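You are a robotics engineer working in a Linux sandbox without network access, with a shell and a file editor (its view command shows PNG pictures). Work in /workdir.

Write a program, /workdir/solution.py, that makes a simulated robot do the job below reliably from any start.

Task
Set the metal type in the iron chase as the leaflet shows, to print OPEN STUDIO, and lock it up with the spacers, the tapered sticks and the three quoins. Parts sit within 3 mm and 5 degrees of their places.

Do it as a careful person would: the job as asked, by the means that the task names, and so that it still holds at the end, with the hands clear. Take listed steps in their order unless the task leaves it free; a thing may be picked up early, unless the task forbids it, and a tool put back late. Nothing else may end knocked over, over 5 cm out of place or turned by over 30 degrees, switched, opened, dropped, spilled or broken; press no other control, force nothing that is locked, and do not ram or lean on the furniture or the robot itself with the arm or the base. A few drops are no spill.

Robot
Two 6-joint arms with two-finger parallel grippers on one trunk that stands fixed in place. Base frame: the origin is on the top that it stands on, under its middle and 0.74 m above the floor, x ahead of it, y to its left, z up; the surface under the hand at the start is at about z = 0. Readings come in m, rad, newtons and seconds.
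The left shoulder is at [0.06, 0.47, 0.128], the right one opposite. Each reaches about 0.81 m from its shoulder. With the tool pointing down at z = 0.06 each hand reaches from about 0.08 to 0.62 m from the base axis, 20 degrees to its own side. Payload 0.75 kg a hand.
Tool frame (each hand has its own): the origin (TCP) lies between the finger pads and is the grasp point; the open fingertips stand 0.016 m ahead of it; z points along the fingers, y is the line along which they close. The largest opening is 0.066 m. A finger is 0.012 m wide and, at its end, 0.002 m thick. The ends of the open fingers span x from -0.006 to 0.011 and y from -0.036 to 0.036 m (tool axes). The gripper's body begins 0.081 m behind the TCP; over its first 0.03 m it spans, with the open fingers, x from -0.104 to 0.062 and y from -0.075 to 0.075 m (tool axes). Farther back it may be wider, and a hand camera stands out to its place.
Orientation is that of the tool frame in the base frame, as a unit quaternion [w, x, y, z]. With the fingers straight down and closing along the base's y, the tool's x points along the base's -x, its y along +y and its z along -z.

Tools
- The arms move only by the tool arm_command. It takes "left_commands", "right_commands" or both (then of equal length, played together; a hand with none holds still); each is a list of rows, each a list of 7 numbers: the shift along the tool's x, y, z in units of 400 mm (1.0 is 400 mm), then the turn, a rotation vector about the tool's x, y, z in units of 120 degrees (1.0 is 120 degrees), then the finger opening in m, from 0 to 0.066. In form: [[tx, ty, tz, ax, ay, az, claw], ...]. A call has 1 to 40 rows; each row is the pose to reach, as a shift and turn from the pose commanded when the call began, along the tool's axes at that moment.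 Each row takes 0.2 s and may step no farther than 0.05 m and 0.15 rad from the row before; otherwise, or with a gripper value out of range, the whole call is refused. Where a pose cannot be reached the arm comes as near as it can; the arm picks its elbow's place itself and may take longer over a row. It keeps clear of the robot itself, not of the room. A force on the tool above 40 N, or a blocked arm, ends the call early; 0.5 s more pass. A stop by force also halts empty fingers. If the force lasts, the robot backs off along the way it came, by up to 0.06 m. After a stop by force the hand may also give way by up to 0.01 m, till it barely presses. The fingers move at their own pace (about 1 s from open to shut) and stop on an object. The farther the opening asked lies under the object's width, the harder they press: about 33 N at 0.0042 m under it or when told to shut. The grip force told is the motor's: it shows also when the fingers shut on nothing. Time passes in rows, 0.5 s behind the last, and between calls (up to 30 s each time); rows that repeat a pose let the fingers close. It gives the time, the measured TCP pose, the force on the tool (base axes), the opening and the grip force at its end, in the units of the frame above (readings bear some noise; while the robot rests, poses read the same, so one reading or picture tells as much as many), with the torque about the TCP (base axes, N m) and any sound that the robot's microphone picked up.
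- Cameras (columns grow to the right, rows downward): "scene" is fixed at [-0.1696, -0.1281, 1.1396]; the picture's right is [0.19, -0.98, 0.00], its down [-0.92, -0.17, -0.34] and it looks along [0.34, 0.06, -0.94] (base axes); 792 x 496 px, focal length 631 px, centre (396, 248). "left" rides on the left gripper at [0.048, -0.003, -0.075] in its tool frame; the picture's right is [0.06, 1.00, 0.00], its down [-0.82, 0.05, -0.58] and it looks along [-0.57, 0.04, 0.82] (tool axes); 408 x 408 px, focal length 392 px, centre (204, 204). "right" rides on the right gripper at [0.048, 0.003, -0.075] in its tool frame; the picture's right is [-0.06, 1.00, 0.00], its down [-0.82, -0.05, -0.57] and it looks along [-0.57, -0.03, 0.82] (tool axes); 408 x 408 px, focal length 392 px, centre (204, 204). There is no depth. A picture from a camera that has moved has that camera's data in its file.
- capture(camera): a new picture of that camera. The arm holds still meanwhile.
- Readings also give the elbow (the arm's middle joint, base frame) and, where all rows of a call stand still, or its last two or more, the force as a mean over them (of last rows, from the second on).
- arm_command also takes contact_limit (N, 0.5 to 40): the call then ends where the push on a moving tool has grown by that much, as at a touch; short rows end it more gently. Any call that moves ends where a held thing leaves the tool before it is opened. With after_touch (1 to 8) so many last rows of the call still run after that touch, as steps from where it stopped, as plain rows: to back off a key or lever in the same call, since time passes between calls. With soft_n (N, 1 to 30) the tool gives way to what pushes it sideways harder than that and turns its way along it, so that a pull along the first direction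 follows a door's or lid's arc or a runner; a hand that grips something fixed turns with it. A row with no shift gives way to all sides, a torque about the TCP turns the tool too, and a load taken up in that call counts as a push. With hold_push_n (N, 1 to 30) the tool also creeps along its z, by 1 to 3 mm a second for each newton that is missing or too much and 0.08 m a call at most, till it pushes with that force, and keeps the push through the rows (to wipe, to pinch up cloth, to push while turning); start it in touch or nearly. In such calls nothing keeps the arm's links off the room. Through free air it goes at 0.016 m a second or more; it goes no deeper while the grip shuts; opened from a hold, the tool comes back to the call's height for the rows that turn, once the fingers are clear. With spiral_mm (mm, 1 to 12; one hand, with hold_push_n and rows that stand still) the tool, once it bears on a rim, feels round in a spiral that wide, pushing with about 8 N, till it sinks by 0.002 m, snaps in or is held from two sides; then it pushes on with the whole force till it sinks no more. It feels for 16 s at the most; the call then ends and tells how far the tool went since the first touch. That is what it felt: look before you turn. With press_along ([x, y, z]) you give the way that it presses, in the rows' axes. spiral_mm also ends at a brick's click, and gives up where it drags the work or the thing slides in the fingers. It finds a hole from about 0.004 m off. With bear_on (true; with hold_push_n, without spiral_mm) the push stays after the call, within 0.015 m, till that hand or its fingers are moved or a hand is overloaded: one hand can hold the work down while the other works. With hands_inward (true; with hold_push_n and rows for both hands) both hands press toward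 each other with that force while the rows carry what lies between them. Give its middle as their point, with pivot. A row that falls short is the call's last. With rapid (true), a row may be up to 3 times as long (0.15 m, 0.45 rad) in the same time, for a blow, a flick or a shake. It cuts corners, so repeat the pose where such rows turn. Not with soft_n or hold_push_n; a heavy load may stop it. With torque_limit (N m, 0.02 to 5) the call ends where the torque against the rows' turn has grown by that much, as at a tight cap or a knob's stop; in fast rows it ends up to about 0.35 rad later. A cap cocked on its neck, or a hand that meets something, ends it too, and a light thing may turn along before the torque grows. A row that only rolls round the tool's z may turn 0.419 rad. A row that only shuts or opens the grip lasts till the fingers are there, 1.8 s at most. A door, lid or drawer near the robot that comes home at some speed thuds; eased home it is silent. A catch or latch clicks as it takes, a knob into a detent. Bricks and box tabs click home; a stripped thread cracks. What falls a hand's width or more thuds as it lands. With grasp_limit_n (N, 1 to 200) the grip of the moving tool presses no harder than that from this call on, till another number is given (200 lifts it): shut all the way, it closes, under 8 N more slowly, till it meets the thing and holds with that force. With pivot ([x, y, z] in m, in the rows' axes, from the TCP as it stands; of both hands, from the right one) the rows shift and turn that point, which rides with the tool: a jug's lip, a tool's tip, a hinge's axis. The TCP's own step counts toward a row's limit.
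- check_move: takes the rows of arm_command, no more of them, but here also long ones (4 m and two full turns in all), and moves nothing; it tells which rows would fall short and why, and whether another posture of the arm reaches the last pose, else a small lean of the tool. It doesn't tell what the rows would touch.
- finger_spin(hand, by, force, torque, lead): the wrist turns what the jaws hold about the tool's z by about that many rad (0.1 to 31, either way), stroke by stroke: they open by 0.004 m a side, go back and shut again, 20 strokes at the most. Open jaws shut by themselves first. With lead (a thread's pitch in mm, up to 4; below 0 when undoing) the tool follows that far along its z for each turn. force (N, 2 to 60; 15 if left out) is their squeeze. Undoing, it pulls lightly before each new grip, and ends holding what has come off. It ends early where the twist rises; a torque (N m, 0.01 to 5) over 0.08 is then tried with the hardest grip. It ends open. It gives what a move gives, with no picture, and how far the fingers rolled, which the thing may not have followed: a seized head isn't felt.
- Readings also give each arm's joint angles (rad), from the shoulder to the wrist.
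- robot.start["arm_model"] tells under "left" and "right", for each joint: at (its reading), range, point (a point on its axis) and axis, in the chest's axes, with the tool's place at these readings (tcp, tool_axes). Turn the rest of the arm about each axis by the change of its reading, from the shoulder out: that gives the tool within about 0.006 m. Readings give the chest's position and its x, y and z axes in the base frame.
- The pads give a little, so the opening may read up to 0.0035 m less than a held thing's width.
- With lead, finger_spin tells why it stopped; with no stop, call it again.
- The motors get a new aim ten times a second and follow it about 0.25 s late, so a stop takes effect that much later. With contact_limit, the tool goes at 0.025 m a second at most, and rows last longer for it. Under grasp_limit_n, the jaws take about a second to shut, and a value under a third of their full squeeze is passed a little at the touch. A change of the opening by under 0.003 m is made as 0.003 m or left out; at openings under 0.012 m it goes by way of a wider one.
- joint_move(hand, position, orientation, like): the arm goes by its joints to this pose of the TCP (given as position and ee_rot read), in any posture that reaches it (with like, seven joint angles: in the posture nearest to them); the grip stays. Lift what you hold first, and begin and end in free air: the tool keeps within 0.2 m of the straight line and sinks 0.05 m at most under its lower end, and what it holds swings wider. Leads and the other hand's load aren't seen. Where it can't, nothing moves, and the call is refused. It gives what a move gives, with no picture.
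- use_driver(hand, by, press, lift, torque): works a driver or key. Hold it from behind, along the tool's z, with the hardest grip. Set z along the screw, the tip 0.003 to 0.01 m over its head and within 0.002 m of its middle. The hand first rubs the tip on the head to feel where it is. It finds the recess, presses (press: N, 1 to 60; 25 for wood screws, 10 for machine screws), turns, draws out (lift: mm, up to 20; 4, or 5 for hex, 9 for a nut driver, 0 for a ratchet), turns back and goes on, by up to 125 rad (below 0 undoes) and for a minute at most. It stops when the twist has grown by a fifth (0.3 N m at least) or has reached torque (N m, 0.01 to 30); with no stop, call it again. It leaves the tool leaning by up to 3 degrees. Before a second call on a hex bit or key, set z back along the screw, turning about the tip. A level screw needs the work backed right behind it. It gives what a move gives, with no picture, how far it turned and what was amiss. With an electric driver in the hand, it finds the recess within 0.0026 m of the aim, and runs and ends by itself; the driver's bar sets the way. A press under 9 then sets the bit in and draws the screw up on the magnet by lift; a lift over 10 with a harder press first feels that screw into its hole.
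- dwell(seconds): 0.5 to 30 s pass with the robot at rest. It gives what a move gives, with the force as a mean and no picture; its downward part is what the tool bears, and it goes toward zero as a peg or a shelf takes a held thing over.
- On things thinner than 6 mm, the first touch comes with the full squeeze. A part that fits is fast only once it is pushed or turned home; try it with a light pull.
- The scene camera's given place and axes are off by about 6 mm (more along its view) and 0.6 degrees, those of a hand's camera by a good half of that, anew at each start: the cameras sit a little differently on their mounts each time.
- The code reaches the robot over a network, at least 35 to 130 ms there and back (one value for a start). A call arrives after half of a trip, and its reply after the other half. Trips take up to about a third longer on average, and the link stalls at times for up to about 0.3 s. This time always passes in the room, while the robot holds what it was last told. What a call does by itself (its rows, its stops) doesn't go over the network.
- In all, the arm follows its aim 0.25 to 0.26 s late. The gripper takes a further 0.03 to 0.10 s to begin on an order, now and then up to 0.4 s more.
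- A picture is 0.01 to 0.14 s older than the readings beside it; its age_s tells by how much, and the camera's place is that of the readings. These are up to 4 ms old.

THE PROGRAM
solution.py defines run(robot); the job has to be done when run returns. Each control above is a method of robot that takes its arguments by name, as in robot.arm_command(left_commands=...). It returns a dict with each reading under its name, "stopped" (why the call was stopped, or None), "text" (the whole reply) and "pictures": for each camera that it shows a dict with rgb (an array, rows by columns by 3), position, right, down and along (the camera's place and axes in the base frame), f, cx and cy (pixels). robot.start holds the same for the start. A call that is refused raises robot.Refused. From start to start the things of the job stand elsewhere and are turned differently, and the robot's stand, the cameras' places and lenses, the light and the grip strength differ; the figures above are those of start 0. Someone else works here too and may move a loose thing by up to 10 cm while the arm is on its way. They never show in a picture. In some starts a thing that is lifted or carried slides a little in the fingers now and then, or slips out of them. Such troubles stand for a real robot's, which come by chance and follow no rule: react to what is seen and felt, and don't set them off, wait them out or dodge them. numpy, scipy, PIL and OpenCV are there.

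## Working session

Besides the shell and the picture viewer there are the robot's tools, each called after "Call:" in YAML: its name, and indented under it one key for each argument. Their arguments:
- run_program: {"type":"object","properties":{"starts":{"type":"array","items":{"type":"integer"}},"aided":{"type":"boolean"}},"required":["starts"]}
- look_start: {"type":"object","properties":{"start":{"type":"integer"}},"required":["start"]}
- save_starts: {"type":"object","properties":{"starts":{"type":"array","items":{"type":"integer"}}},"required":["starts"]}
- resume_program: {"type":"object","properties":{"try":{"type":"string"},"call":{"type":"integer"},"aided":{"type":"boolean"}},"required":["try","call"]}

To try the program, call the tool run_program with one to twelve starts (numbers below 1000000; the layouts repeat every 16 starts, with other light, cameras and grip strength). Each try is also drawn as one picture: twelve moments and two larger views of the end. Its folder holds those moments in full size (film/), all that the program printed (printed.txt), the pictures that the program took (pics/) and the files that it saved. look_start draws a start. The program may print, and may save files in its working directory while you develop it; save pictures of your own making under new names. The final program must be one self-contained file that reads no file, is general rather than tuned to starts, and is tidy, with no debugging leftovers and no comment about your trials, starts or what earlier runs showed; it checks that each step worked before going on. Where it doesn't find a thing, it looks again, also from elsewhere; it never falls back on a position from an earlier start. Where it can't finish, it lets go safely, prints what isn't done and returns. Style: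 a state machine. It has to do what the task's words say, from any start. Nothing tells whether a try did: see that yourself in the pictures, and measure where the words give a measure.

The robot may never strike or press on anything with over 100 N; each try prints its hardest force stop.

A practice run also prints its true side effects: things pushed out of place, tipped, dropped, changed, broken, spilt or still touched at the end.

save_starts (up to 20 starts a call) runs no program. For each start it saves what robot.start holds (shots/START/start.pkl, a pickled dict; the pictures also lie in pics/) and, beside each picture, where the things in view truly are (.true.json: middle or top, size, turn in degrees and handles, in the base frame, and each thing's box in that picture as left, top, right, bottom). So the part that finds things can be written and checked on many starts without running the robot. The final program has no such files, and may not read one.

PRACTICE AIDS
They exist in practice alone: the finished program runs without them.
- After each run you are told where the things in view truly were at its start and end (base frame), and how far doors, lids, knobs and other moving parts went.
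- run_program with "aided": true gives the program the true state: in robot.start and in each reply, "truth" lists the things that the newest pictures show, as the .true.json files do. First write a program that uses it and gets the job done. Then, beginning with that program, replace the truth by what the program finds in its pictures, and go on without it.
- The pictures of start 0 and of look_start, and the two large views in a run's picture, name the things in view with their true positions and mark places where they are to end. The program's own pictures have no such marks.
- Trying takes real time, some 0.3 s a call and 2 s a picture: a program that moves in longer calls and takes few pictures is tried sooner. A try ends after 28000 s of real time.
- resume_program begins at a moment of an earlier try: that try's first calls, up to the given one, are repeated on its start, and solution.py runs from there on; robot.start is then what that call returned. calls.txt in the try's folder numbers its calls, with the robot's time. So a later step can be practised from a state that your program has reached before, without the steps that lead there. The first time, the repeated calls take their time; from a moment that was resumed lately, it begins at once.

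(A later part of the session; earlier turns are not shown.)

```bash
cd /workdir && cat src/70_bench.py src/75_plan.py
```

```text
# ---------------------------------------------------------------------------------------------
# The bench: what is known of the things on it, and how the arms get about and look at them
# ---------------------------------------------------------------------------------------------

TABLE_CELLS = at_height(grid(np.arange(-0.04, 0.67, 0.02), np.arange(-0.6, 0.57, 0.02)), 0.01)
# Heights, yaws and pitches of the survey's pictures: varied, so that they calibrate the arm well.
SURVEY_STANCES = [(0.21, 0, -10), (0.21, 50, 10), (0.2, 100, -15), (0.15, 145, 15), (0.21, 90, 15), (0.21, 30, -20),
                  (0.21, -20, 10), (0.2, -70, -15), (0.21, -110, 10), (0.15, -145, -10), (0.21, -60, -5),
                  (0.21, 0, -15), (0.11, 20, 20), (0.1, -10, -10)]


def coverage(arm, tools, points, border=22, steepness=40 * DEG):
    """Which of the points the hand's camera shows well from each of these tool poses."""
    cameras = tools @ arm.kinematics.mount
    pixels = arm.lens.pixels(carry(inverse(cameras), points))
    sight = cameras[..., None, :3, 3] - points
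    steep = sight[..., 2] > np.cos(steepness) * norm(sight)
    return steep & (sample(arm.lens.room(arm.kinematics.mount, WIDE_OPEN), pixels) > border)


class Bench:
    def __init__(self, robot):
        self.arms = [Arm(robot, 'left'), Arm(robot, 'right')]
        self.room = Room(self.arms)
        self.chase, self.parts = make_chase(), make_parts()
        self.set_parts = []
        self.parked = set()
        self.surveyed = False

    # What is known

    @property
    def lost(self):
        return [thing for thing in [self.chase] + self.parts if thing.lost]

    def known(self, *but):
        return [thing for thing in [self.chase] + self.parts
                if not thing.lost and thing not in but and not (self.chase.lost and self.in_chase(thing))]

    def solids(self, *but):
        return np.concatenate([self.room.solids] + [thing.solids for thing in self.known(*but)])

    def in_chase(self, part):
        """Whether a part stands upright on the chase's floor."""
        pose = inverse(self.chase.pose) @ part.pose
        return (np.abs(pose[:2, 3]) < BED / 2 * MM).all() and abs(pose[2, 3] - FLOOR) < 2 * MM and pose[2, 2] > 0.99

    def offsets(self, part, pose=None):
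        """How far each corner of a part lies from its place, in the chase's axes."""
        pose = inverse(self.chase.pose) @ (part.pose if pose is None else pose)
        return carry(pose - part.place, part.shape.corners[:4])[:, :2]

    def move_chase(self, pose):
        for part in filter(self.in_chase, self.parts):
            part.pose = pose @ inverse(self.chase.pose) @ part.pose
        self.chase.pose, self.chase.lost = pose, False

    def unset(self, part):
        self.set_parts = [other for other in self.set_parts if other is not part]

    # Getting about

    def other(self, arm):
        return self.arms[arm is self.arms[0]]

    def allows(self, arm, tool, opening):
        """Whether the robot lets a hand come down to this pose. It is asked only close to its own body."""
        if self.room.body_clearance(np.array([tool, raised(tool)])).min() > 0.045:
            return True
        self.park(self.other(arm))
        try:
            return arm.may_follow(np.r_[self.room.way(arm, arm.goal, raised(tool)), [tool]], opening)
        except (Trouble, arm.robot.Refused):
            return False

    def travel(self, arm, goal, opening=None, load=NO_LOAD):
        """Takes a hand through free air, after the other hand has got out of the way."""
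        self.park(self.other(arm))
        self.move(arm, goal, opening, load)

    def move(self, arm, goal, opening, load=NO_LOAD):
        self.parked.discard(arm)
        if not arm.aim_known:
            arm.fix_aim()
        arm.bias = np.zeros(6)
        poses = list(self.room.way(arm, arm.goal, goal, load))
        before = poses[-2] if len(poses) > 1 else arm.goal
        easing = before @ screw(unscrew(inverse(before) @ goal) * 0.8)
        stopped = arm.follow(poses[:-1] + [easing, goal, goal], opening)
        if stopped:
            raise Trouble(f'the {arm.hand} hand was stopped on its way: {stopped}')

    @staticmethod
    def parking(arm):
        return arm.kinematics.from_polar(np.array([-arm.side * 4 * DEG, 0.28, 0.2, 0, 0, 0]))

    def park(self, arm):
        if arm not in self.parked:
            self.move(arm, self.parking(arm), WIDE_OPEN)
            self.parked.add(arm)

    def look_from(self, arm, tool):
        self.travel(arm, tool, WIDE_OPEN)
        return arm.look()

    # Looking over the table

    def outlook(self, arm, worth, heights, yaws, pitches):
        """The tool pose that shows most of the table's cells by their worth, or None."""
        polar = grid(-arm.side * np.arange(-12, 110, 5) * DEG, np.arange(0.16, 0.62, 0.03), heights,
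                     np.multiply(yaws, DEG), np.multiply(pitches, DEG), [0])
        tools = arm.kinematics.from_polar(polar)
        free = arm.kinematics.reaches(tools) & (self.room.clearance(tools) > 0.035) & (arm.side * tools[:, 1, 3] > -0.06)
        gains = np.concatenate([coverage(arm, chunk, TABLE_CELLS[worth > 0]) @ worth[worth > 0]
                                for chunk in np.array_split(tools[free], free.sum() // 400 + 1)])
        effort = np.abs(polar[free] - arm.kinematics.polar(arm.goal)) @ (2, 5, 5, 1.5, 1.5, 1.5)
        return tools[free][np.argmax(gains / (12 + effort))] if gains.max(initial=0) > 2 else None

    def survey(self, arm, turned):
        """Pictures of an arm's side of the table, with all the stances turned by so many degrees."""
        away = norm(TABLE_CELLS[:, :2] - arm.kinematics.shoulder[:2])
        worth = 1.0 * ((away < 0.62) & (away > 0.1) & (arm.side * TABLE_CELLS[:, 1] > -0.1))
        worth[self.room.distance(TABLE_CELLS) < 0] *= 0.4
        views = []
        for height, yaw, pitch in SURVEY_STANCES:
            tool = self.outlook(arm, worth + 0.02 * (worth > 0), [height], [yaw + turned], [pitch])
            if tool is not None:
                views.append(self.look_from(arm, tool))
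                worth[coverage(arm, tool, TABLE_CELLS)] *= 0.25
        arm.wood = wood_chroma(views) if arm.wood is None else arm.wood
        return views

    def scan(self, wanted):
        """Pictures that together show these cells of the table."""
        worth, views = 1.0 * (wanted & (self.room.distance(TABLE_CELLS) > 0.01)), []
        for arm in sorted(self.arms, key=lambda arm: -arm.side * (worth @ TABLE_CELLS[:, 1])):
            for _ in range(14):
                tool = self.outlook(arm, worth, [0.16], range(-135, 136, 45), [-30, -10, 15])
                if tool is None:
                    break
                views.append(self.look_from(arm, tool))
                worth[coverage(arm, tool, TABLE_CELLS, 40)] = 0
        return views

    def find(self, views, area):
        """Finds the lost things that stand upright in an area. The chase comes first: its walls look like sticks."""
        if self.chase.lost:
            for pose in search([self.chase], views, area, self.solids(), 6).values():
                self.move_chase(pose)
        if not self.chase.lost:
            wanted = [part for part in self.lost if not part.dropped]
            for part, pose in search(wanted, views, area, self.solids()).items():
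                part.lay(pose)

    # Looking closely

    def stance(self, arm, points, lowest_tips, eyes=()):
        """The cost and the tool pose of an arm's best view of some points, from a side other than these eyes'."""
        middle = points.mean(0)
        yaw, pitch, roll, distance, angle = grid(np.arange(-180, 180, 20) * DEG, span(40, 10) * DEG,
                                                 span(25, 25) * DEG if eyes else [0], [0.16, 0.2, 0.24],
                                                 np.array([17, 24]) * DEG).T
        tools = tool_pose(0, 0, 0, yaw, pitch, roll)
        target = arm.kinematics.mount[:3, 3] + distance[:, None] * np.c_[-np.sin(angle), 0 * angle, np.cos(angle)]
        tools[:, :3, 3] = middle - np.einsum('nij,nj->ni', tools[:, :3, :3], target)
        sight = ((tools @ arm.kinematics.mount)[:, :3, 3] - middle) / distance[:, None]
        effort = np.abs(arm.kinematics.joints(tools) - arm.wanted) @ (1, 1, 1, 0.5, 0.5, 0.5)
        costs = (self.room.strain(arm, tools) + 10 * (1 - coverage(arm, tools, points, 18, 55 * DEG).mean(1))
                 + 12 * (1 - sight[:, 2]) + 6 * distance + np.nan_to_num(effort) / (1 + len(eyes))
                 + sum(8 * np.exp(-(norm(sight - unit(eye - middle)) / 0.45) ** 2) for eye in eyes))
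        costs[((tools @ FINGERTIPS)[:, 2, 3] < lowest_tips) | (self.room.body_clearance(tools) < 0.04)] = np.inf
        return costs.min(), tools[costs.argmin()]

    def close_up(self, part, first_choice):
        """A near picture of a part, by this arm if it can take one."""
        points = carry(part.pose, part.shape.rim(part.shape.radius / 3, part.shape.height))
        for arm in (first_choice, self.other(first_choice)):
            cost, tool = self.stance(arm, points, FREE_HEIGHT)
            if cost < 9:
                return self.look_from(arm, tool)
        raise Trouble(f'the {part.name} cannot be seen from near')

    def look_round(self, spot):
        """Pictures of a spot from three sides."""
        cells = grid(span(0.06, 0.02), span(0.06, 0.02))
        points, views = at_height(spot[:2] + cells[norm(cells) < 0.065], 0.015), []
        for _ in range(3):
            stances = [(*self.stance(arm, points, 0.07, [view.eye for view in views]), arm) for arm in self.arms]
            cost, tool, arm = min(stances, key=lambda stance: stance[0])
            if np.isfinite(cost):
                views.append(self.look_from(arm, tool))
        return views

    # Measuring

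    def measure_chase(self, views, near):
        """Fits the chase together with the parts that are set in it, so that it is truest near a point."""
        inside = shift(*-carry(inverse(self.chase.pose), near[None])[0])
        anchor = self.chase.pose @ inverse(inside)
        wires = [self.chase.shape.wire]
        for part in self.set_parts:
            wire = part.shape.wire.moved(part.place)
            wires.append(replace(wire, weights=wire.weights * wire.on_mark) if part.shape.marks else wire)
        fit = fit_wire(joined(wires).moved(inside), anchor, views, self.solids(self.chase, *self.set_parts),
                       np.array([2.5 * MM, 2.5 * MM, 0, 0, 0, DEG]), np.r_[2 * MM, 2 * MM, 0.6 * MM, np.radians([0.2, 0.2, 0.7])])
        note('chase', fit, anchor)
        if fit.score > 0.5 and fit.shown > 10:
            self.move_chase(level(*fit.pose[:2, 3], yaw_of(fit.pose), near[2]) @ inside)
        return fit

    def measure(self, part, views, *other_guesses):
        """Fits a part near where it should be. Gives the fit, and how sure it is of the part, from 0 to 1."""
        solids = self.solids(part)

        def best_fit(poses):
            return max((fit_flat(part.shape, pose, views, solids, 5 * MM) for pose in poses), key=lambda fit: fit.evidence)

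        fit = best_fit([part.pose, *other_guesses])
        if not part.reversible and part not in self.set_parts:
            flipped = best_fit([fit.pose @ flip for flip in part.shape.flips])
            note('flip', part.name, round(fit.evidence, 1), round(flipped.evidence, 1), round(fit.score, 2), round(flipped.score, 2))
            if flipped.score > max(0.6, fit.score + 0.1) and flipped.evidence > fit.evidence + 1.5:
                fit = flipped
        colour = colour_match(part, fit.pose, views, solids)
        note(part.name, fit, part.pose, colour)
        return fit, fit.score * min(1, 0.6 + colour)

    def update(self, part, view, *other_guesses):
        """Brings a part's pose up to date. False if it does not show where it should be."""
        fit, sure = self.measure(part, [view], *other_guesses)
        if sure > 0.5:
            part.pose = fit.pose
        return sure > 0.5

    def review(self, views, spot):
        """Checks the things that the views show well. Those that are gone from where they were are lost."""
        if self.chase in self.known() and gap_to(spot, self.chase.solids) < 0.03:
            fit = self.measure_chase(views, spot)
            self.chase.lost = fit.score < 0.4 and fit.shown > 30
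        for part in self.known(self.chase):
            points = carry(part.pose, part.shape.face_points(part.shape.facing(part.pose, UP)))
            showing = [view for view in views if np.mean((sample(view.room, view.pixels(points)) > 6)
                                                         & ~hidden(points, view.eye, self.solids(part))) > 0.7]
            if showing and norm(points - spot).min() < 0.09:
                fit, sure = self.measure(part, showing)
                stray = norm(self.offsets(part, fit.pose)).max() > 3 * MM
                if sure < 0.35 or (sure > 0.5 and stray):
                    self.unset(part)
                if sure > 0.5 and part not in self.set_parts:
                    part.pose = fit.pose
                part.lost = sure < 0.35

    def locate_lost(self, views, spot):
        """Finds the lost parts that lie near a spot, any way up. Where two fit the same thing, the better has it."""
        if self.chase.lost:
            return
        known = joined([thing.shape.wire.moved(thing.pose) for thing in self.known()])
        fits = [(part, locate(part, spot, views, known, self.solids())) for part in self.lost]
        for part, fit in sorted([item for item in fits if item[1]], key=lambda item: -item[1].evidence):
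            if overlap(part.shape, fit.pose, self.solids()) < 3.5 * MM:
                part.lay(fit.pose)

    def examine(self, spot):
        """Looks at a spot from all sides, and brings what is known of the things there up to date."""
        spot = at_height(spot[:2], 0.02)
        views = self.look_round(spot)
        if views:
            self.locate_lost(views, spot)
            lost = self.lost
            self.review(views, spot)
            if self.lost != lost:
                self.locate_lost(views, spot)


# ---------------------------------------------------------------------------------------------
# Planning grasps, and the trips on which parts are carried
# ---------------------------------------------------------------------------------------------

LET_GO = 4.5 * MM
ROOMY = 3.5 * MM
CARRY_HEIGHT = 0.046


def nearby(solids, points, distance):
    return solids[plane_gaps(points, solids).max(-1).min(0) < distance]


def finger_gap(tool, opening, solids):
    points = carry(tool, finger_points(opening))
    return min(gap_to(points, solids).min(), points[:, 2].min() + MM)


@dataclass
class Grasp:
    """A way to hold a part: the tool's pose in the part's frame, and the width between the fingers.

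    The rest is the part's pose on a level table with the hand coming from above.
    """
< truncated lines 299-369 >
...m(3 * MM, part.shape.height / 2)
    solids = nearby(bench.solids(part), carry(place, np.r_[opened[low], rim]), norm(shifts).max() + 8 * MM)

    def gaps(pose, points):
        points = carry(pose, points)
        return np.array([gap_to(points + step, solids).min() for step in shifts])

    part_gaps, options = gaps(place, rim), []
    # A long bar may find more room if it comes down a little askew.
    for yaw in np.radians([0, -2, 2, -4, 4]):
        askew = place @ turn(2, yaw)
        rooms = np.minimum(np.minimum(gaps(askew, shut[low]), gaps(askew, rim) if yaw else part_gaps), ROOMY)
        merits = rooms - 0.02 * lengths - abs(yaw) * 0.1 * MM / DEG
        options.append((merits.max(), merits.argmax(), rooms[merits.argmax()], askew))
        if options[-1][2] > ROOMY - 0.5 * MM or part.shape.radius < 0.04:
            break
    _, drop, room, askew = max(options, key=lambda option: option[0])
    nearer = (np.abs(backs) <= np.abs(backs[drop])).all(1) & (part_gaps > min(-1.5 * MM, part_gaps[drop] - MM))
    nearer &= (part.wedge is None) | (lengths > 9 * MM)
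    rest = np.argmin(np.where(nearer, lengths + 20 * np.maximum(0, 0.8 * MM - gaps(place, opened[low])), np.inf))
    cost = lengths[rest] / (0.014 if part.wedge is None else 0.05) + (ROOMY - room) / MM
    return Landing(shift(*shifts[drop]) @ askew, shift(*shifts[rest]) @ place, room, cost)


@dataclass
class Trip:
    """One trip of a part from its pose: into the chase, to a stage on the table, or to a meeting in the air.

    At a meeting the other hand takes the part over, with the grasp that lets it stand upright.
    """
    arm: Arm
    grasp: Grasp
    pose: np.ndarray
    cost: float
    stage: np.ndarray = None
    meeting: np.ndarray = None
    take_over: Grasp = None

    def allowed(self, bench, pose):
        return bench.allows(self.arm, pose @ self.grasp.hold, self.grasp.width + 12 * MM)


def bad_luck(part, arm, grasp):
    """A cost for each time that much the same grasp has gone wrong."""
    return 2.5 * sum(arm is tried and norm(unscrew(inverse(hold) @ grasp.hold)[3:]) < 15 * DEG
                     for tried, hold in part.mishaps)


def ways_to_pick(bench, part, **options):
    solids, ways = nearby(bench.solids(part), part.pose[None, :3, 3], 0.15), []
    face = part.shape.facing(part.pose, -UP)
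    for pose in [part.pose] + [part.pose @ HALF_TURN] * (part.reversible and part.upright):
        choice = grasps(part.shape, face, **options)
        tools, lifted = (np.array([grasp.hold for grasp in choice]), np.array([grasp.carrying(pose) for grasp in choice]))
        strains = [np.maximum(bench.room.strain(arm, pose @ tools), bench.room.strain(arm, lifted)) for arm in bench.arms]
        for grasp, costs in zip(choice, np.transpose(strains)):
            opening = np.isfinite(costs).any() and pick_opening(grasp, pose, solids)
            ways += [Trip(arm, grasp, pose, cost + (grasp.width + 16 * MM - opening) / (9 * MM) + bad_luck(part, arm, grasp))
                     for arm, cost in zip(bench.arms, costs) if opening and np.isfinite(cost)]
    return ways


def awkward_picks(bench, part):
    """Yields ever more awkward ways to pick a part that lies close to something."""
    yield ways_to_pick(bench, part, offsets=(0, -0.25, 0.25), heights=(2.5 * MM, 5 * MM))
    for roll in np.radians([10, 20, 30, 40]):
        yield ways_to_pick(bench, part, rolls=(-roll, roll))


def plan_carry(bench, part):
    """The best way to bring an upright part to the chase: directly if that goes well, else by way of a stage."""
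    place, picks, landings = bench.chase.pose @ part.place, ways_to_pick(bench, part), {}

    def best_endings(ways, count):
        """The cheapest of these ways to hold the part with which it can be put into the chase."""
        ways = [(way.cost + way.grasp.cost + way.grasp.strain(bench, way.arm, place), way) for way in ways]
        endings = []
        for cost, way in sorted(ways, key=lambda item: item[0]):
            if np.isinf(cost) or (len(endings) >= count and cost + 0.5 > endings[count - 1].cost):
                break
            key = way.grasp.hold.tobytes()
            if key not in landings:
                landings[key] = landing(bench, part, way.grasp)
            spot = landings[key]
            if spot.room > 1.5 * MM and way.allowed(bench, way.pose) and way.allowed(bench, spot.drop):
                endings = sorted(endings + [replace(way, cost=cost + spot.cost)], key=lambda way: way.cost)
        return endings[:count]

    direct = best_endings(picks, 1)
    if direct and direct[0].cost < 4.5:
        return direct[0]
    holds = [Trip(arm, grasp, place, bad_luck(part, arm, grasp)) for arm in bench.arms for grasp in grasps(part.shape)]
    endings = best_endings(holds, 4)
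    endings += best_endings([way for way in holds if endings and way.arm is not endings[0].arm], 3)
    for ways in itertools.chain([picks], awkward_picks(bench, part)):
        staged = plan_stage(bench, part, ways, endings)
        options = direct + ([replace(staged, cost=staged.cost + 2.5)] if staged else [])
        if options:
            return min(options, key=lambda way: way.cost)
    raise Trouble(f'no way to bring the {part.name} to its place')


def free_poses(bench, part, rest=np.eye(4)):
    """Poses on the table with room all round the part."""
    x, y, yaw = grid(np.arange(0.06, 0.6, 0.015), np.arange(-0.42, 0.42, 0.015), np.arange(-180, 180, 30) * DEG).T
    cells, solids = at_height(grid(np.arange(200) * 0.004 - 0.1, np.arange(300) * 0.004 - 0.6), 5 * MM), bench.solids(part)
    gaps = np.array([np.minimum(gap_to(row, solids), bench.room.distance(row) - 0.03) for row in np.split(cells, 200)])
    poses = level(x, y, yaw) @ rest
    rims = carry(poses, part.shape.rim(15 * MM, part.shape.height / 2))
    return poses[sample(np.float32(gaps), (rims[..., 1::-1] - (-0.6, -0.1)) / 0.004).min(1) > 0.02]


def nearest_stage(bench, arm, part, grasp):
    """The nearest free spot of the table on which a part in the hand can be put down."""
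    stages = free_poses(bench, part, grasp.rest)
    moves = np.abs(arm.kinematics.joints(stages @ grasp.hold) - arm.joints).sum(1)
    costs = grasp.strain(bench, arm, stages) + np.nan_to_num(moves) + 4 * norm(stages[:, :2, 3] - bench.chase.pose[:2, 3])
    costs[bench.room.body_clearance(stages @ grasp.hold) < 0.045] = np.inf
    if np.isinf(costs.min(initial=np.inf)):
        raise Trouble(f'no free spot for the {part.name}')
    return stages[costs.argmin()]


def plan_stage(bench, part, picks, endings):
    """The best first trip to a free spot of the table from which one of the endings can pick the part."""
    if not picks or not endings:
        return None
    stages = free_poses(bench, part)
    onward = np.min([way.cost + way.grasp.strain(bench, way.arm, stages) for way in endings], 0)
    stages, onward = stages[np.isfinite(onward)], onward[np.isfinite(onward)]
    options = []
    for arm in bench.arms if len(stages) else []:
        own = sorted([way for way in picks if way.arm is arm], key=lambda way: way.cost + way.grasp.cost)
        for way in own[:4] + own[4::max(3, len(own) // 16)]:
            costs = (way.cost + way.grasp.cost / 2 + way.grasp.strain(bench, arm, stages) + onward
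                     + 2 * norm(stages[:, :2, 3] - bench.chase.pose[:2, 3]))
            options.append(replace(way, cost=costs.min(), stage=stages[costs.argmin()]))
    return next((way for way in sorted(options, key=lambda way: way.cost)
                 if np.isfinite(way.cost) and way.allowed(bench, way.pose) and way.allowed(bench, way.stage)), None)


# ---------------------------------------------------------------------------------------------
# Planning a hand-over, which sets a tumbled part upright
# ---------------------------------------------------------------------------------------------

HAND_OVER_SPARE = 14 * MM
STAND_OFF = shift(z=-0.06)


def hands_gap(first, second):
    """The least gap between two hands on one part, as each in turn opens and backs off."""
    gaps = []
    for staying, leaving in ((first, second), (second, first)):
        poses = inverse(staying.hold) @ leaving.hold @ shift(z=-np.arange(0, 0.031, 0.006))
        opening = leaving.width + HAND_OVER_SPARE
        apart = norm(carry(poses[0], BODY_BALLS[:, :3])[:, None] - HAND_BALLS[:, :3]) - BODY_BALLS[:, 3:] - HAND_BALLS[:, 3]
        gaps += [apart.min() - 8 * MM, gap_to(carry(poses, finger_points(opening)), finger_solids(staying.width)).min(),
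                 gap_to(carry(inverse(poses), finger_points(staying.width)), finger_solids(opening)).min()]
    return min(gaps)


def plan_meeting(bench, way, take_over):
    """The cost and the part's pose of the best meeting of two hands in the air."""
    hands = [(way.arm, way.grasp.hold), (bench.other(way.arm), take_over.hold)]
    pointing = [hold[:3, 2] for _, hold in hands]
    facing = inverse(frame(way.arm.side * (pointing[1] - pointing[0]), 0.01 - pointing[0] - pointing[1]))
    yaw, pitch, roll = grid(span(60, 15) * DEG, span(45, 15) * DEG, span(20, 10) * DEG).T
    places = shift(*grid([0.22, 0.28, 0.34], [-0.08, 0, 0.08], [0.1, 0.13, 0.16]).T)
    poses = (places[:, None] @ turn(2, yaw) @ turn(1, pitch) @ turn(0, roll) @ facing).reshape(-1, 4, 4)
    poses = poses[np.all([arm.kinematics.reaches(poses @ hold) for arm, hold in hands], 0)]
    costs = 15 * poses[:, 2, 3] + 1e3 * np.maximum(0, 0.055 - carry(poses, way.grasp.shape.corners)[..., 2].min(-1))
    for arm, hold in hands:
        tools = poses @ hold
        costs += (np.maximum(bench.room.strain(arm, tools), bench.room.strain(arm, tools @ STAND_OFF))
                  + 3 * (1 + tools[:, 2, 2]) ** 2 + 1e3 * np.maximum(0, 0.05 - lowest(tools, HAND_BALLS)))
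        costs[bench.room.body_clearance(tools @ STAND_OFF) < 0.045] = np.inf
    for number in [number for number in np.argsort(costs)[:4] if np.isfinite(costs[number])]:
        try:
            bench.room.way(way.arm, way.grasp.carrying(way.pose), poses[number] @ way.grasp.hold, way.grasp.load)
            for arm, hold in hands:
                bench.room.way(arm, bench.parking(arm), poses[number] @ hold @ STAND_OFF)
            return costs[number], poses[number]
        except Trouble:
            continue
    return np.inf, None


def plan_hand_over(bench, part):
    """The best way to pick a tumbled part and to hand it to the other arm."""
    offsets = (0, -0.12, 0.12, -0.25, 0.25)
    takes = grasps(part.shape, offsets=offsets, heights=(-MM,))
    for picks in itertools.chain([ways_to_pick(bench, part, offsets=offsets)], awkward_picks(bench, part)):
        pairs = [(way.cost + (way.grasp.cost + take.cost) / 3 + 4 * max(0, -way.grasp.hold[:3, 2] @ take.hold[:3, 2]), way, take)
                 for way in picks for take in takes]
        options, tries = [], 0
        for cost, way, take in sorted(pairs, key=lambda pair: pair[0])[:6000]:
            gap = hands_gap(way.grasp, take)
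            if gap > 4 * MM and way.allowed(bench, way.pose):
                meeting_cost, meeting = plan_meeting(bench, way, take)
                if meeting is not None:
                    options.append(replace(way, meeting=meeting, take_over=take,
                                           cost=cost + meeting_cost + max(0, 10 * MM - gap) / (2 * MM)))
                tries += 1
            if len(options) == 24 or tries == 200:
                break
        if options:
            return min(options, key=lambda way: way.cost)
    raise Trouble(f'no way to set the {part.name} upright')


# ---------------------------------------------------------------------------------------------
# Planning pushes
# ---------------------------------------------------------------------------------------------

@dataclass
class Push:
    """A stroke of the shut fingers: it starts behind a part, and at its end the part is at its goal."""
    arm: Arm
    start: np.ndarray
    touch: np.ndarray
    end: np.ndarray
    cost: float


def pushing_tools(tippiness):
    """Tool poses (and their costs) that push along x with one side of the shut fingers, tips at the origin."""
    for yaw, flare in np.radians([(0, 20), (90, 24), (180, 11), (270, 24)]):
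        for slope, roll in grid([flare, flare / 2, -3 * DEG], span(30, 15) * DEG):
            tool = turn(1, slope) @ turn(0, roll) @ turn(1, -flare) @ tool_pose(0, 0, 0, yaw) @ inverse(FINGERTIPS)
            yield tool, 8 * (1 + tool[2, 2]) + tippiness * max(slope, 0) / (20 * DEG) + abs(roll)


def plan_push(bench, arm, part, way, goal):
    """The best stroke that takes a part to a goal, bearing on the side of it that faces away from way."""
    shape, middle = part.shape, carry(part.pose, part.shape.middle[None])[0]
    axes = level(*middle[:2], np.arctan2(way[1], way[0]), FLOOR)
    homing = goal @ inverse(part.pose)
    back = part.solids[0, shape.facing(part.pose, -way)]
    length, width, _ = np.ptp(carry(inverse(axes) @ part.pose, shape.corners), axis=0)
    lagging_end = np.clip(-yaw_of(homing) * width / (10 * MM), -0.3, 0.3)
    solids = nearby(bench.solids(part), middle[None], shape.radius + 0.1)
    fingers, options = finger_points(0), []
    for tool, cost in pushing_tools((shape.height / length) ** 2):
        points = carry(tool, fingers)
        for height, off_middle in grid([4.5 * MM, 8 * MM], span(0.3, 0.1)):
            lift = height - points[:, 2].min()
            low = points[points[:, 2] + lift < shape.height + 0.7 * MM]
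            front = low[low[:, 0] > low[:, 0].max() - 0.5 * MM]
            placed = axes @ shift(0, off_middle * width - front[:, 1].mean(), lift)
            touch = shift(*way * (plane_gaps(carry(placed, low), back) / -(back[:3] @ way)).min()) @ placed @ tool
            forward, aside, _ = ((homing - np.eye(4)) @ touch @ FINGERTIPS)[:3, 3] @ axes[:3, :3]
            end = shift(*axes[:3, :3] @ (forward, np.clip(aside, -3 * MM, 3 * MM), 0)) @ touch
            options += [Push(arm, shift(*-way * run_up) @ touch, touch, end,
                             cost + 200 * height + (6 + 40 * width) * abs(off_middle - lagging_end) + extra)
                        for run_up, extra in ((4.5 * MM, 0), (2.5 * MM, 0.6), (1 * MM, 1.2))]
    starts, ends = np.array([push.start for push in options]), np.array([push.end for push in options])
    strains = np.max([bench.room.strain(arm, tools) for tools in (starts, ends, raised(starts), raised(ends))], 0)
    options = [replace(push, cost=push.cost + strain) for push, strain in zip(options, strains) if np.isfinite(strain)]
    best = None
    for push in sorted(options, key=lambda push: push.cost):
        if best and push.cost > best.cost:
            break
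        gap = min(finger_gap(tool, 0, solids) for tool in (push.start, push.end))
        cost = push.cost + max(0, 2 * MM - gap) / MM
        if gap > 0 and (not best or cost < best.cost) and bench.allows(arm, push.start, 0):
            best = replace(push, cost=cost)
    return best
```

```bash
cd /workdir && cat src/80_job.py
```

```text
# ---------------------------------------------------------------------------------------------
# The state machine. Each state is a method that returns the next one
# ---------------------------------------------------------------------------------------------

@dataclass
class Step:
    """A part to be brought home. A quoin is tightened in several steps, each leaving less slack."""
    part: Part
    slack: float = 0.0
    pushes: list = field(default_factory=lambda: [0, 0])
    troubles: int = 0


class Job:
    # How far a part may lag behind its goal, by the number of pushes that it has had.
    LAGS = np.array([0.9, 0.9, 2.0, 2.0, 2.6, 2.6]) * MM
    QUOIN_LAGS = np.array([-0.8, -0.6, -0.3, 0.5, 1.5, 2.6]) * MM
    LOOSE, SNUG = np.inf, 3 * MM
    MOST_TROUBLES = 7

    def __init__(self, robot):
        self.bench = bench = Bench(robot)
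        self.failures = (Trouble, robot.Refused)
        quoins = [part for part in bench.parts if part.wedge]
        # All quoins go in before any is tight, or the first would pinch the type with gaps left in it.
        self.steps = [Step(part, self.LOOSE if part.wedge else 0.0) for part in bench.parts]
        self.steps += [Step(quoin, slack) for slack in (self.SNUG, 0.0) for quoin in quoins]
        self.step = self.steps[0]
        self.arm, self.trip, self.holding = bench.arms[0], None, False
        self.doubtful_spot = None
        self.proofs = 0
        self.giving_up = False

    @property
    def part(self):
        return self.step.part

    def run(self, state):
        while state:
            try:
                state = state()
            except self.failures as trouble:
                print(f'Trouble: {trouble}.')
                self.step.troubles += 1
                self.giving_up |= self.step.troubles >= self.MOST_TROUBLES
                state = self.recover if self.step.troubles < self.MOST_TROUBLES + 2 else self.finish

    # Finding things

    def survey(self):
        """Calibrates the arms, and finds the leaflet, the chase and the parts."""
        bench, views = self.bench, []
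        linked = dict.fromkeys(bench.arms, 0)
        for turned in (0, 30, -30):
            unsure = [arm for arm in bench.arms if linked[arm] < 9]
            if unsure:
                views += [view for arm in unsure for view in bench.survey(arm, turned)]
                matches = calibrate(bench.arms, views)
                note('matches', matches)
                linked = {arm: sum(view.arm is arm for view in itertools.compress(views, matches > 10)) for arm in bench.arms}
        if min(linked.values()) < 6:
            raise Trouble('the arms could not be calibrated')
        for look_more in (False, True):
            if look_more and (bench.lost or not bench.room.leaflet_found):
                views += bench.scan(~np.any([coverage(view.arm, view.tool, TABLE_CELLS, 40) for view in views], 0))
            if not bench.room.leaflet_found:
                bench.room.set_leaflet(find_leaflet(views))
            bench.find(views, TABLE)
        bench.surveyed = True
        return self.choose

    def seek(self):
        """Looks for a lost thing: first round about where it was, then all over the table."""
        bench, thing = self.bench, self.bench.lost[0]
        for reach in (0.14, 1.0):
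            area = np.clip(thing.pose[:2, 3] + np.array([[-reach], [reach]]) * 1.3, *TABLE)
            views = bench.scan(norm(TABLE_CELLS - thing.pose[:3, 3]) < reach)
            bench.find(views, TABLE if thing is bench.chase else area)
            if thing.lost and thing is not bench.chase:
                bed = carry(bench.chase.pose, at_height(grid(span(0.04, 0.04), span(0.06, 0.06))[::2], 0))
                spots = suspects(thing, views, area, bench.room, bench.solids())
                for spot in spots + [spot for spot in bed if norm(spot - thing.pose[:3, 3]) < reach]:
                    if thing.lost:
                        bench.examine(spot)
            if not thing.lost:
                return self.choose
        self.step.troubles += 2
        raise Trouble(f'the {thing.name} is nowhere to be seen')

    def examine(self):
        """Looks from all sides at the spot where something went amiss."""
        spot, self.doubtful_spot = self.doubtful_spot, None
        self.bench.examine(spot)
        return self.choose

    def choose(self):
        """Takes up the next step of the leaflet, and decides what its part needs."""
        bench = self.bench
        if self.giving_up:
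            return self.finish
        if not bench.surveyed:
            return self.survey
        if self.doubtful_spot is not None:
            return self.examine
        if bench.lost:
            return self.seek
        waiting = [step.part for step in self.steps]
        self.steps[:0] = [Step(part, troubles=self.step.troubles + 1) for part in bench.parts
                          if part not in bench.set_parts + waiting]
        if not self.steps:
            return self.prove
        self.step = self.steps[0]
        if self.in_lane(self.part):
            return self.inspect
        self.trip = (plan_carry if self.part.upright else plan_hand_over)(bench, self.part)
        self.arm, self.part.pose = self.trip.arm, self.trip.pose
        note('plan', self.part.name, self.trip)
        return self.pick

    def in_lane(self, part):
        """Whether a part lies where pushes can bring it home."""
        bench = self.bench
        if not bench.in_chase(part):
            return False
        if part.reversible and abs(yaw_of(inverse(bench.chase.pose) @ part.pose)) > np.pi / 2:
            part.pose = part.pose @ HALF_TURN
        askew = abs(yaw_of(inverse(bench.chase.pose) @ part.pose))
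        return askew < 15 * DEG and norm(set_backs(part)[:, :2] - bench.offsets(part).mean(0)).min() < 6 * MM

    # Carrying

    def pick(self):
        """Measures the part from just above it, and grips it."""
        bench, arm, part, grasp = self.bench, self.arm, self.part, self.trip.grasp
        up = part.shape.ground(part.pose)[:3, 2]
        view = bench.look_from(arm, raised(part.pose @ grasp.hold, max(0.055, part.top + 0.02), up))
        if not bench.update(part, view):
            raise Trouble(f'the {part.name} is not where it was')
        if norm(unscrew(inverse(self.trip.pose) @ part.pose)[3:]) > np.pi / 2:
            raise Trouble(f'the {part.name} lies the other way round')
        opening, tool = pick_opening(grasp, part.pose, bench.solids(part), (2 * MM, 0.7 * MM)), part.pose @ grasp.hold
        if opening is None or not arm.kinematics.reaches(tool) or bench.room.clearance(tool) < 2 * MM:
            raise Trouble(f'the {part.name} cannot be gripped as planned')
        arm.glide(raised(tool, max(0.037, part.top + 6 * MM), up), opening=opening)
        arm.trim(1.2 * MM)
        if not arm.descend(tool):
            raise Trouble(f'the fingers met something over the {part.name}')
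        arm.trim(1.5 * MM, 1.5 * MM)
        arm.grip(0)
        note('grip', arm, float(grasp.width))
        # A spacer is nearly as high as it is wide. After a fall only the grip tells surely how it lies.
        other_width = np.sort(part.shape.size)[:2].sum() - grasp.width
        rolled = part.plain and part.dropped and abs(arm.width + PAD_GIVE - other_width) < abs(arm.width + PAD_GIVE - grasp.width)
        if not arm.holds(grasp.width):
            arm.grip(opening)
            raise Trouble(f'the {part.name} was not gripped')
        if rolled:
            arm.grip(opening)
            arm.rise(max(FREE_HEIGHT, part.top + 0.01))
            quarter = turn(int(np.argmax(part.shape.size)), np.pi / 2)
            part.lay(part.pose @ shift(*part.shape.middle) @ quarter @ shift(*-part.shape.middle))
            self.step.troubles += 1
            return self.choose
        held = inverse(arm.pose) @ part.pose
        held[1, 3] = inverse(grasp.hold)[1, 3]
        self.trip.grasp, self.holding = replace(grasp, hold=inverse(held)), True
        return self.lift

    def check_grip(self):
        if not self.arm.holds(self.trip.grasp.width):
            raise Trouble(f'the {self.part.name} has slipped')

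    def lift(self):
        arm, part, grasp = self.arm, self.part, self.trip.grasp
        arm.rise((grasp.carrying(part.pose) @ FINGERTIPS)[2, 3])
        self.check_grip()
        return self.bring if self.trip.meeting is None else self.hand_over

    def hand_over(self):
        """Passes a tumbled part to the other hand, which takes it from above its top."""
        bench, giver, trip = self.bench, self.arm, self.trip
        taker, take = bench.other(giver), trip.take_over
        bench.travel(giver, trip.meeting @ trip.grasp.hold, load=trip.grasp.load)
        giver.trim(1.5 * MM, 1.5 * MM)
        tool = giver.pose @ inverse(trip.grasp.hold) @ take.hold
        self.check_grip()
        bench.move(taker, tool @ STAND_OFF, take.width + HAND_OVER_SPARE)
        taker.glide(tool @ shift(z=-0.03))
        taker.trim(1.2 * MM, 1.2 * MM)
        note('meet', giver, taker)
        taken = False
        if not taker.glide(tool, contact_limit=35):
            taker.grip(0)
            taken = taker.holds(take.width)
        note('taken', taken, giver, taker, float(take.width))
        leaving, width = (giver, trip.grasp.width) if taken else (taker, take.width)
        leaving.grip(width + HAND_OVER_SPARE)
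        if taken:
            self.arm, self.trip = taker, Trip(taker, take, trip.meeting, 0)
        leaving.glide(leaving.goal @ STAND_OFF)
        if not taken:
            raise Trouble(f'the {self.part.name} could not be handed over')
        self.check_grip()
        self.trip.stage = nearest_stage(bench, taker, self.part, take)
        return self.bring

    def bring(self):
        """Carries the part over its goal, and looks whether it has slid in the fingers."""
        bench, arm, part, grasp, stage = self.bench, self.arm, self.part, self.trip.grasp, self.trip.stage
        bench.travel(arm, grasp.carrying(landing(bench, part, grasp).drop if stage is None else stage), load=grasp.load)
        self.check_grip()
        view = arm.look()
        closing = np.abs(grasp.hold[:3, 1]).round()
        reach = np.r_[(1 - closing) * 5 * MM, closing * min(8 * MM / part.shape.radius, 14 * DEG)]
        expected = view.tool @ inverse(grasp.hold)
        fit = fit_wire(part.shape.wire, expected, [view], NO_SOLIDS, reach, np.r_[[MM] * 3, DEG, DEG, 2 * DEG] + reach / 4)
        note('held', fit, expected, arm)
        slid = unscrew(inverse(expected) @ fit.pose)[:3] * (1 - closing)
        if fit.score > 0.45 and norm(slid) > 3.5 * MM:
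            self.trip.grasp = replace(grasp, hold=shift(*-slid) @ grasp.hold)
        part.pose = view.tool @ inverse(self.trip.grasp.hold)
        if stage is None:
            bench.measure_chase([view], (bench.chase.pose @ part.place)[:3, 3])
        return self.put_down

    def put_down(self):
        """Lowers the part where it has room, slides it toward its place and lets it go."""
        bench, arm, part, grasp, stage = self.bench, self.arm, self.part, self.trip.grasp, self.trip.stage
        spot = landing(bench, part, grasp) if stage is None else Landing(stage, stage)
        note('room', float(spot.room / MM), float(np.degrees(yaw_of(inverse(spot.rest) @ spot.drop))))
        arm.glide(shift(z=Room.TALLEST_PART - CARRY_HEIGHT) @ grasp.carrying(spot.drop))
        arm.trim(0.9 * MM)
        self.check_grip()
        note('over', arm)
        down = arm.descend(shift(z=2 * MM) @ spot.drop @ grasp.hold)
        note('down', arm)
        self.check_grip()
        if down:
            slide = (spot.rest - spot.drop)[:3, 3]
            beyond = slide / max(norm(slide), MM) * 1.5 * MM * (part.wedge is None)
            arm.glide(shift(*beyond + 1.5 * MM * UP) @ spot.rest @ grasp.hold, step=5 * MM)
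        elif stage is None:
            raise Trouble(f'the {part.name} met something on its way down')
        arm.grip(grasp.width + LET_GO)
        self.holding, part.pose = False, spot.rest
        arm.rise(max(FREE_HEIGHT, part.top + 0.01))
        if not down:
            raise Trouble(f'the {part.name} did not come down on the bare table')
        return self.inspect if stage is None else self.choose

    # Bringing a part home

    def inspect(self):
        """Measures the part in the chase."""
        bench, part = self.bench, self.part
        view = bench.close_up(part, self.arm)
        self.arm, self.trip = view.arm, None
        if bench.measure_chase([view], part.pose[:3, 3]).score < 0.4:
            raise Trouble('the chase is not where it was')
        # A push that brings a part up against its neighbours also sets it straight.
        if not bench.update(part, view, level(*part.pose[:2, 3], yaw_of(bench.chase.pose), FLOOR)):
            raise Trouble(f'the {part.name} does not show in the chase')
        note('offset', bench.offsets(part))
        return self.judge if self.in_lane(part) else self.choose

    def lags(self):
        """How far the part still lies behind its goal down the page and to the right, less what is allowed."""
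        step, offsets = self.step, self.bench.offsets(self.part)
        counts = np.minimum(step.pushes, len(self.LAGS) - 1)
        if not step.part.wedge:
            return offsets.max(0) - self.LAGS[counts]
        allowed = self.LAGS[counts] + step.slack + MM if step.slack else self.QUOIN_LAGS[counts]
        return np.where(np.array(step.part.wedge) > 0, offsets.mean(0) - allowed, -1.0)

    def judge(self):
        """Ends the step if its part is home."""
        bench, step, part = self.bench, self.step, self.part
        if self.lags().max() > 0:
            return self.push
        self.steps.pop(0)
        if not step.slack:
            part.pose = part.pose if part.wedge else bench.chase.pose @ part.place
            bench.set_parts.append(part)
        return self.choose

    def push(self):
        """Pushes the part with the shut fingers, the way in which it lags most."""
        bench, step, part = self.bench, self.step, self.part
        axis = int(np.argmax(self.lags()))
        step.pushes[axis] += 1
        if step.pushes[axis] > len(self.LAGS):
            raise Trouble(f'the {part.name} does not go home')
        way, aside = -bench.chase.pose[:3, axis], -bench.chase.pose[:3, 1 - axis]
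        goal = bench.chase.pose @ shift(*np.multiply(part.wedge or (0, 0), step.slack)) @ part.place
        plans = [plan_push(bench, arm, part, way, goal) for arm in bench.arms]
        push = min(filter(None, plans), key=lambda push: push.cost + 2 * (push.arm is not self.arm), default=None)
        if push is None:
            step.pushes[axis] = max(step.pushes[axis], len(self.LAGS) - 1)
            if self.lags()[axis] > 0:
                raise Trouble(f'no room to push the {part.name}')
            return self.judge
        arm = self.arm = push.arm
        note('push', axis, push)
        bench.travel(arm, raised(push.start, 0.04), 0)
        arm.trim(0.9 * MM)
        behind = arm.descend(push.start)
        note('behind', arm)
        if not behind:
            raise Trouble(f'the fingers met something behind the {part.name}')
        # The arm is soft: it presses by aiming beyond the goal. A short side is also wiped into its corner.
        beyond = 1.5 * MM * step.pushes[axis] * way
        if not part.wedge:
            beyond += 3.5 * MM * way + 2.5 * MM * aside * (part.shape.size[1 - axis] < 0.05)
        arm.glide(shift(*beyond) @ push.end, step=4 * MM)
        reached = (arm.pose @ FINGERTIPS - push.end @ FINGERTIPS)[:3, 3] @ way
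        note('pushed', arm, float(-reached / MM))
        part.pose = shift(*(push.end - push.touch)[:3, 3] + way * min(0, reached + MM)) @ part.pose
        arm.glide(shift(*way * (reached - 3 * MM)) @ push.end)
        arm.rise()
        return self.inspect

    def prove(self):
        """Looks over the locked forme. A part that has strayed is taken up again."""
        bench = self.bench
        self.proofs += 1
        for spot in carry(bench.chase.pose, np.array([(0, -0.045, 0.02), (0, 0.045, 0.02)])):
            bench.examine(spot)
        return self.choose if len(bench.set_parts) < len(bench.parts) and self.proofs < 3 else self.finish

    # When something goes wrong

    def recover(self):
        """Gets the hand clear. A part that it still holds goes back on the table."""
        bench, arm, part, trip = self.bench, self.arm, self.part, self.trip
        if self.holding:
            part.pose = arm.pose @ inverse(trip.grasp.hold)
            if arm.width < 4 * MM:
                self.holding, part.lost, part.dropped = False, True, True
        if trip and not part.lost:
            part.mishaps.append((trip.arm, trip.grasp.hold))
        if self.doubtful_spot is None and bench.surveyed:
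            self.doubtful_spot = part.pose[:3, 3]
        if max(self.step.pushes) > len(self.LAGS):
            self.step.pushes = [0, 0]
        arm.rise(0.07)
        if not self.holding:
            self.trip = None
            return self.choose
        grasp = replace(trip.grasp, width=arm.width + PAD_GIVE)
        self.trip = Trip(arm, grasp, part.pose, 0, nearest_stage(bench, arm, part, grasp))
        return self.bring

    def finish(self):
        """Lets go of anything still held, clears the hands and tells what is not done."""
        bench, arm = self.bench, self.arm
        try:
            if self.holding:
                arm.descend(shift(z=6 * MM - (arm.goal @ FINGERTIPS)[2, 3]) @ arm.goal)
                arm.grip(min(arm.width + 2 * LET_GO, WIDE_OPEN))
            arm.rise(0.07)
            for arm in (arm, bench.other(arm)):
                bench.park(arm)
        except self.failures as trouble:
            print(f'The hands are not clear: {trouble}.')
        undone = [part.name for part in bench.parts if part not in bench.set_parts]
        print('Not done: ' + ', '.join(undone) + '.' if undone else 'The forme is set and locked up.')


def run(robot):
    job = Job(robot)
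    job.run(job.choose)
```

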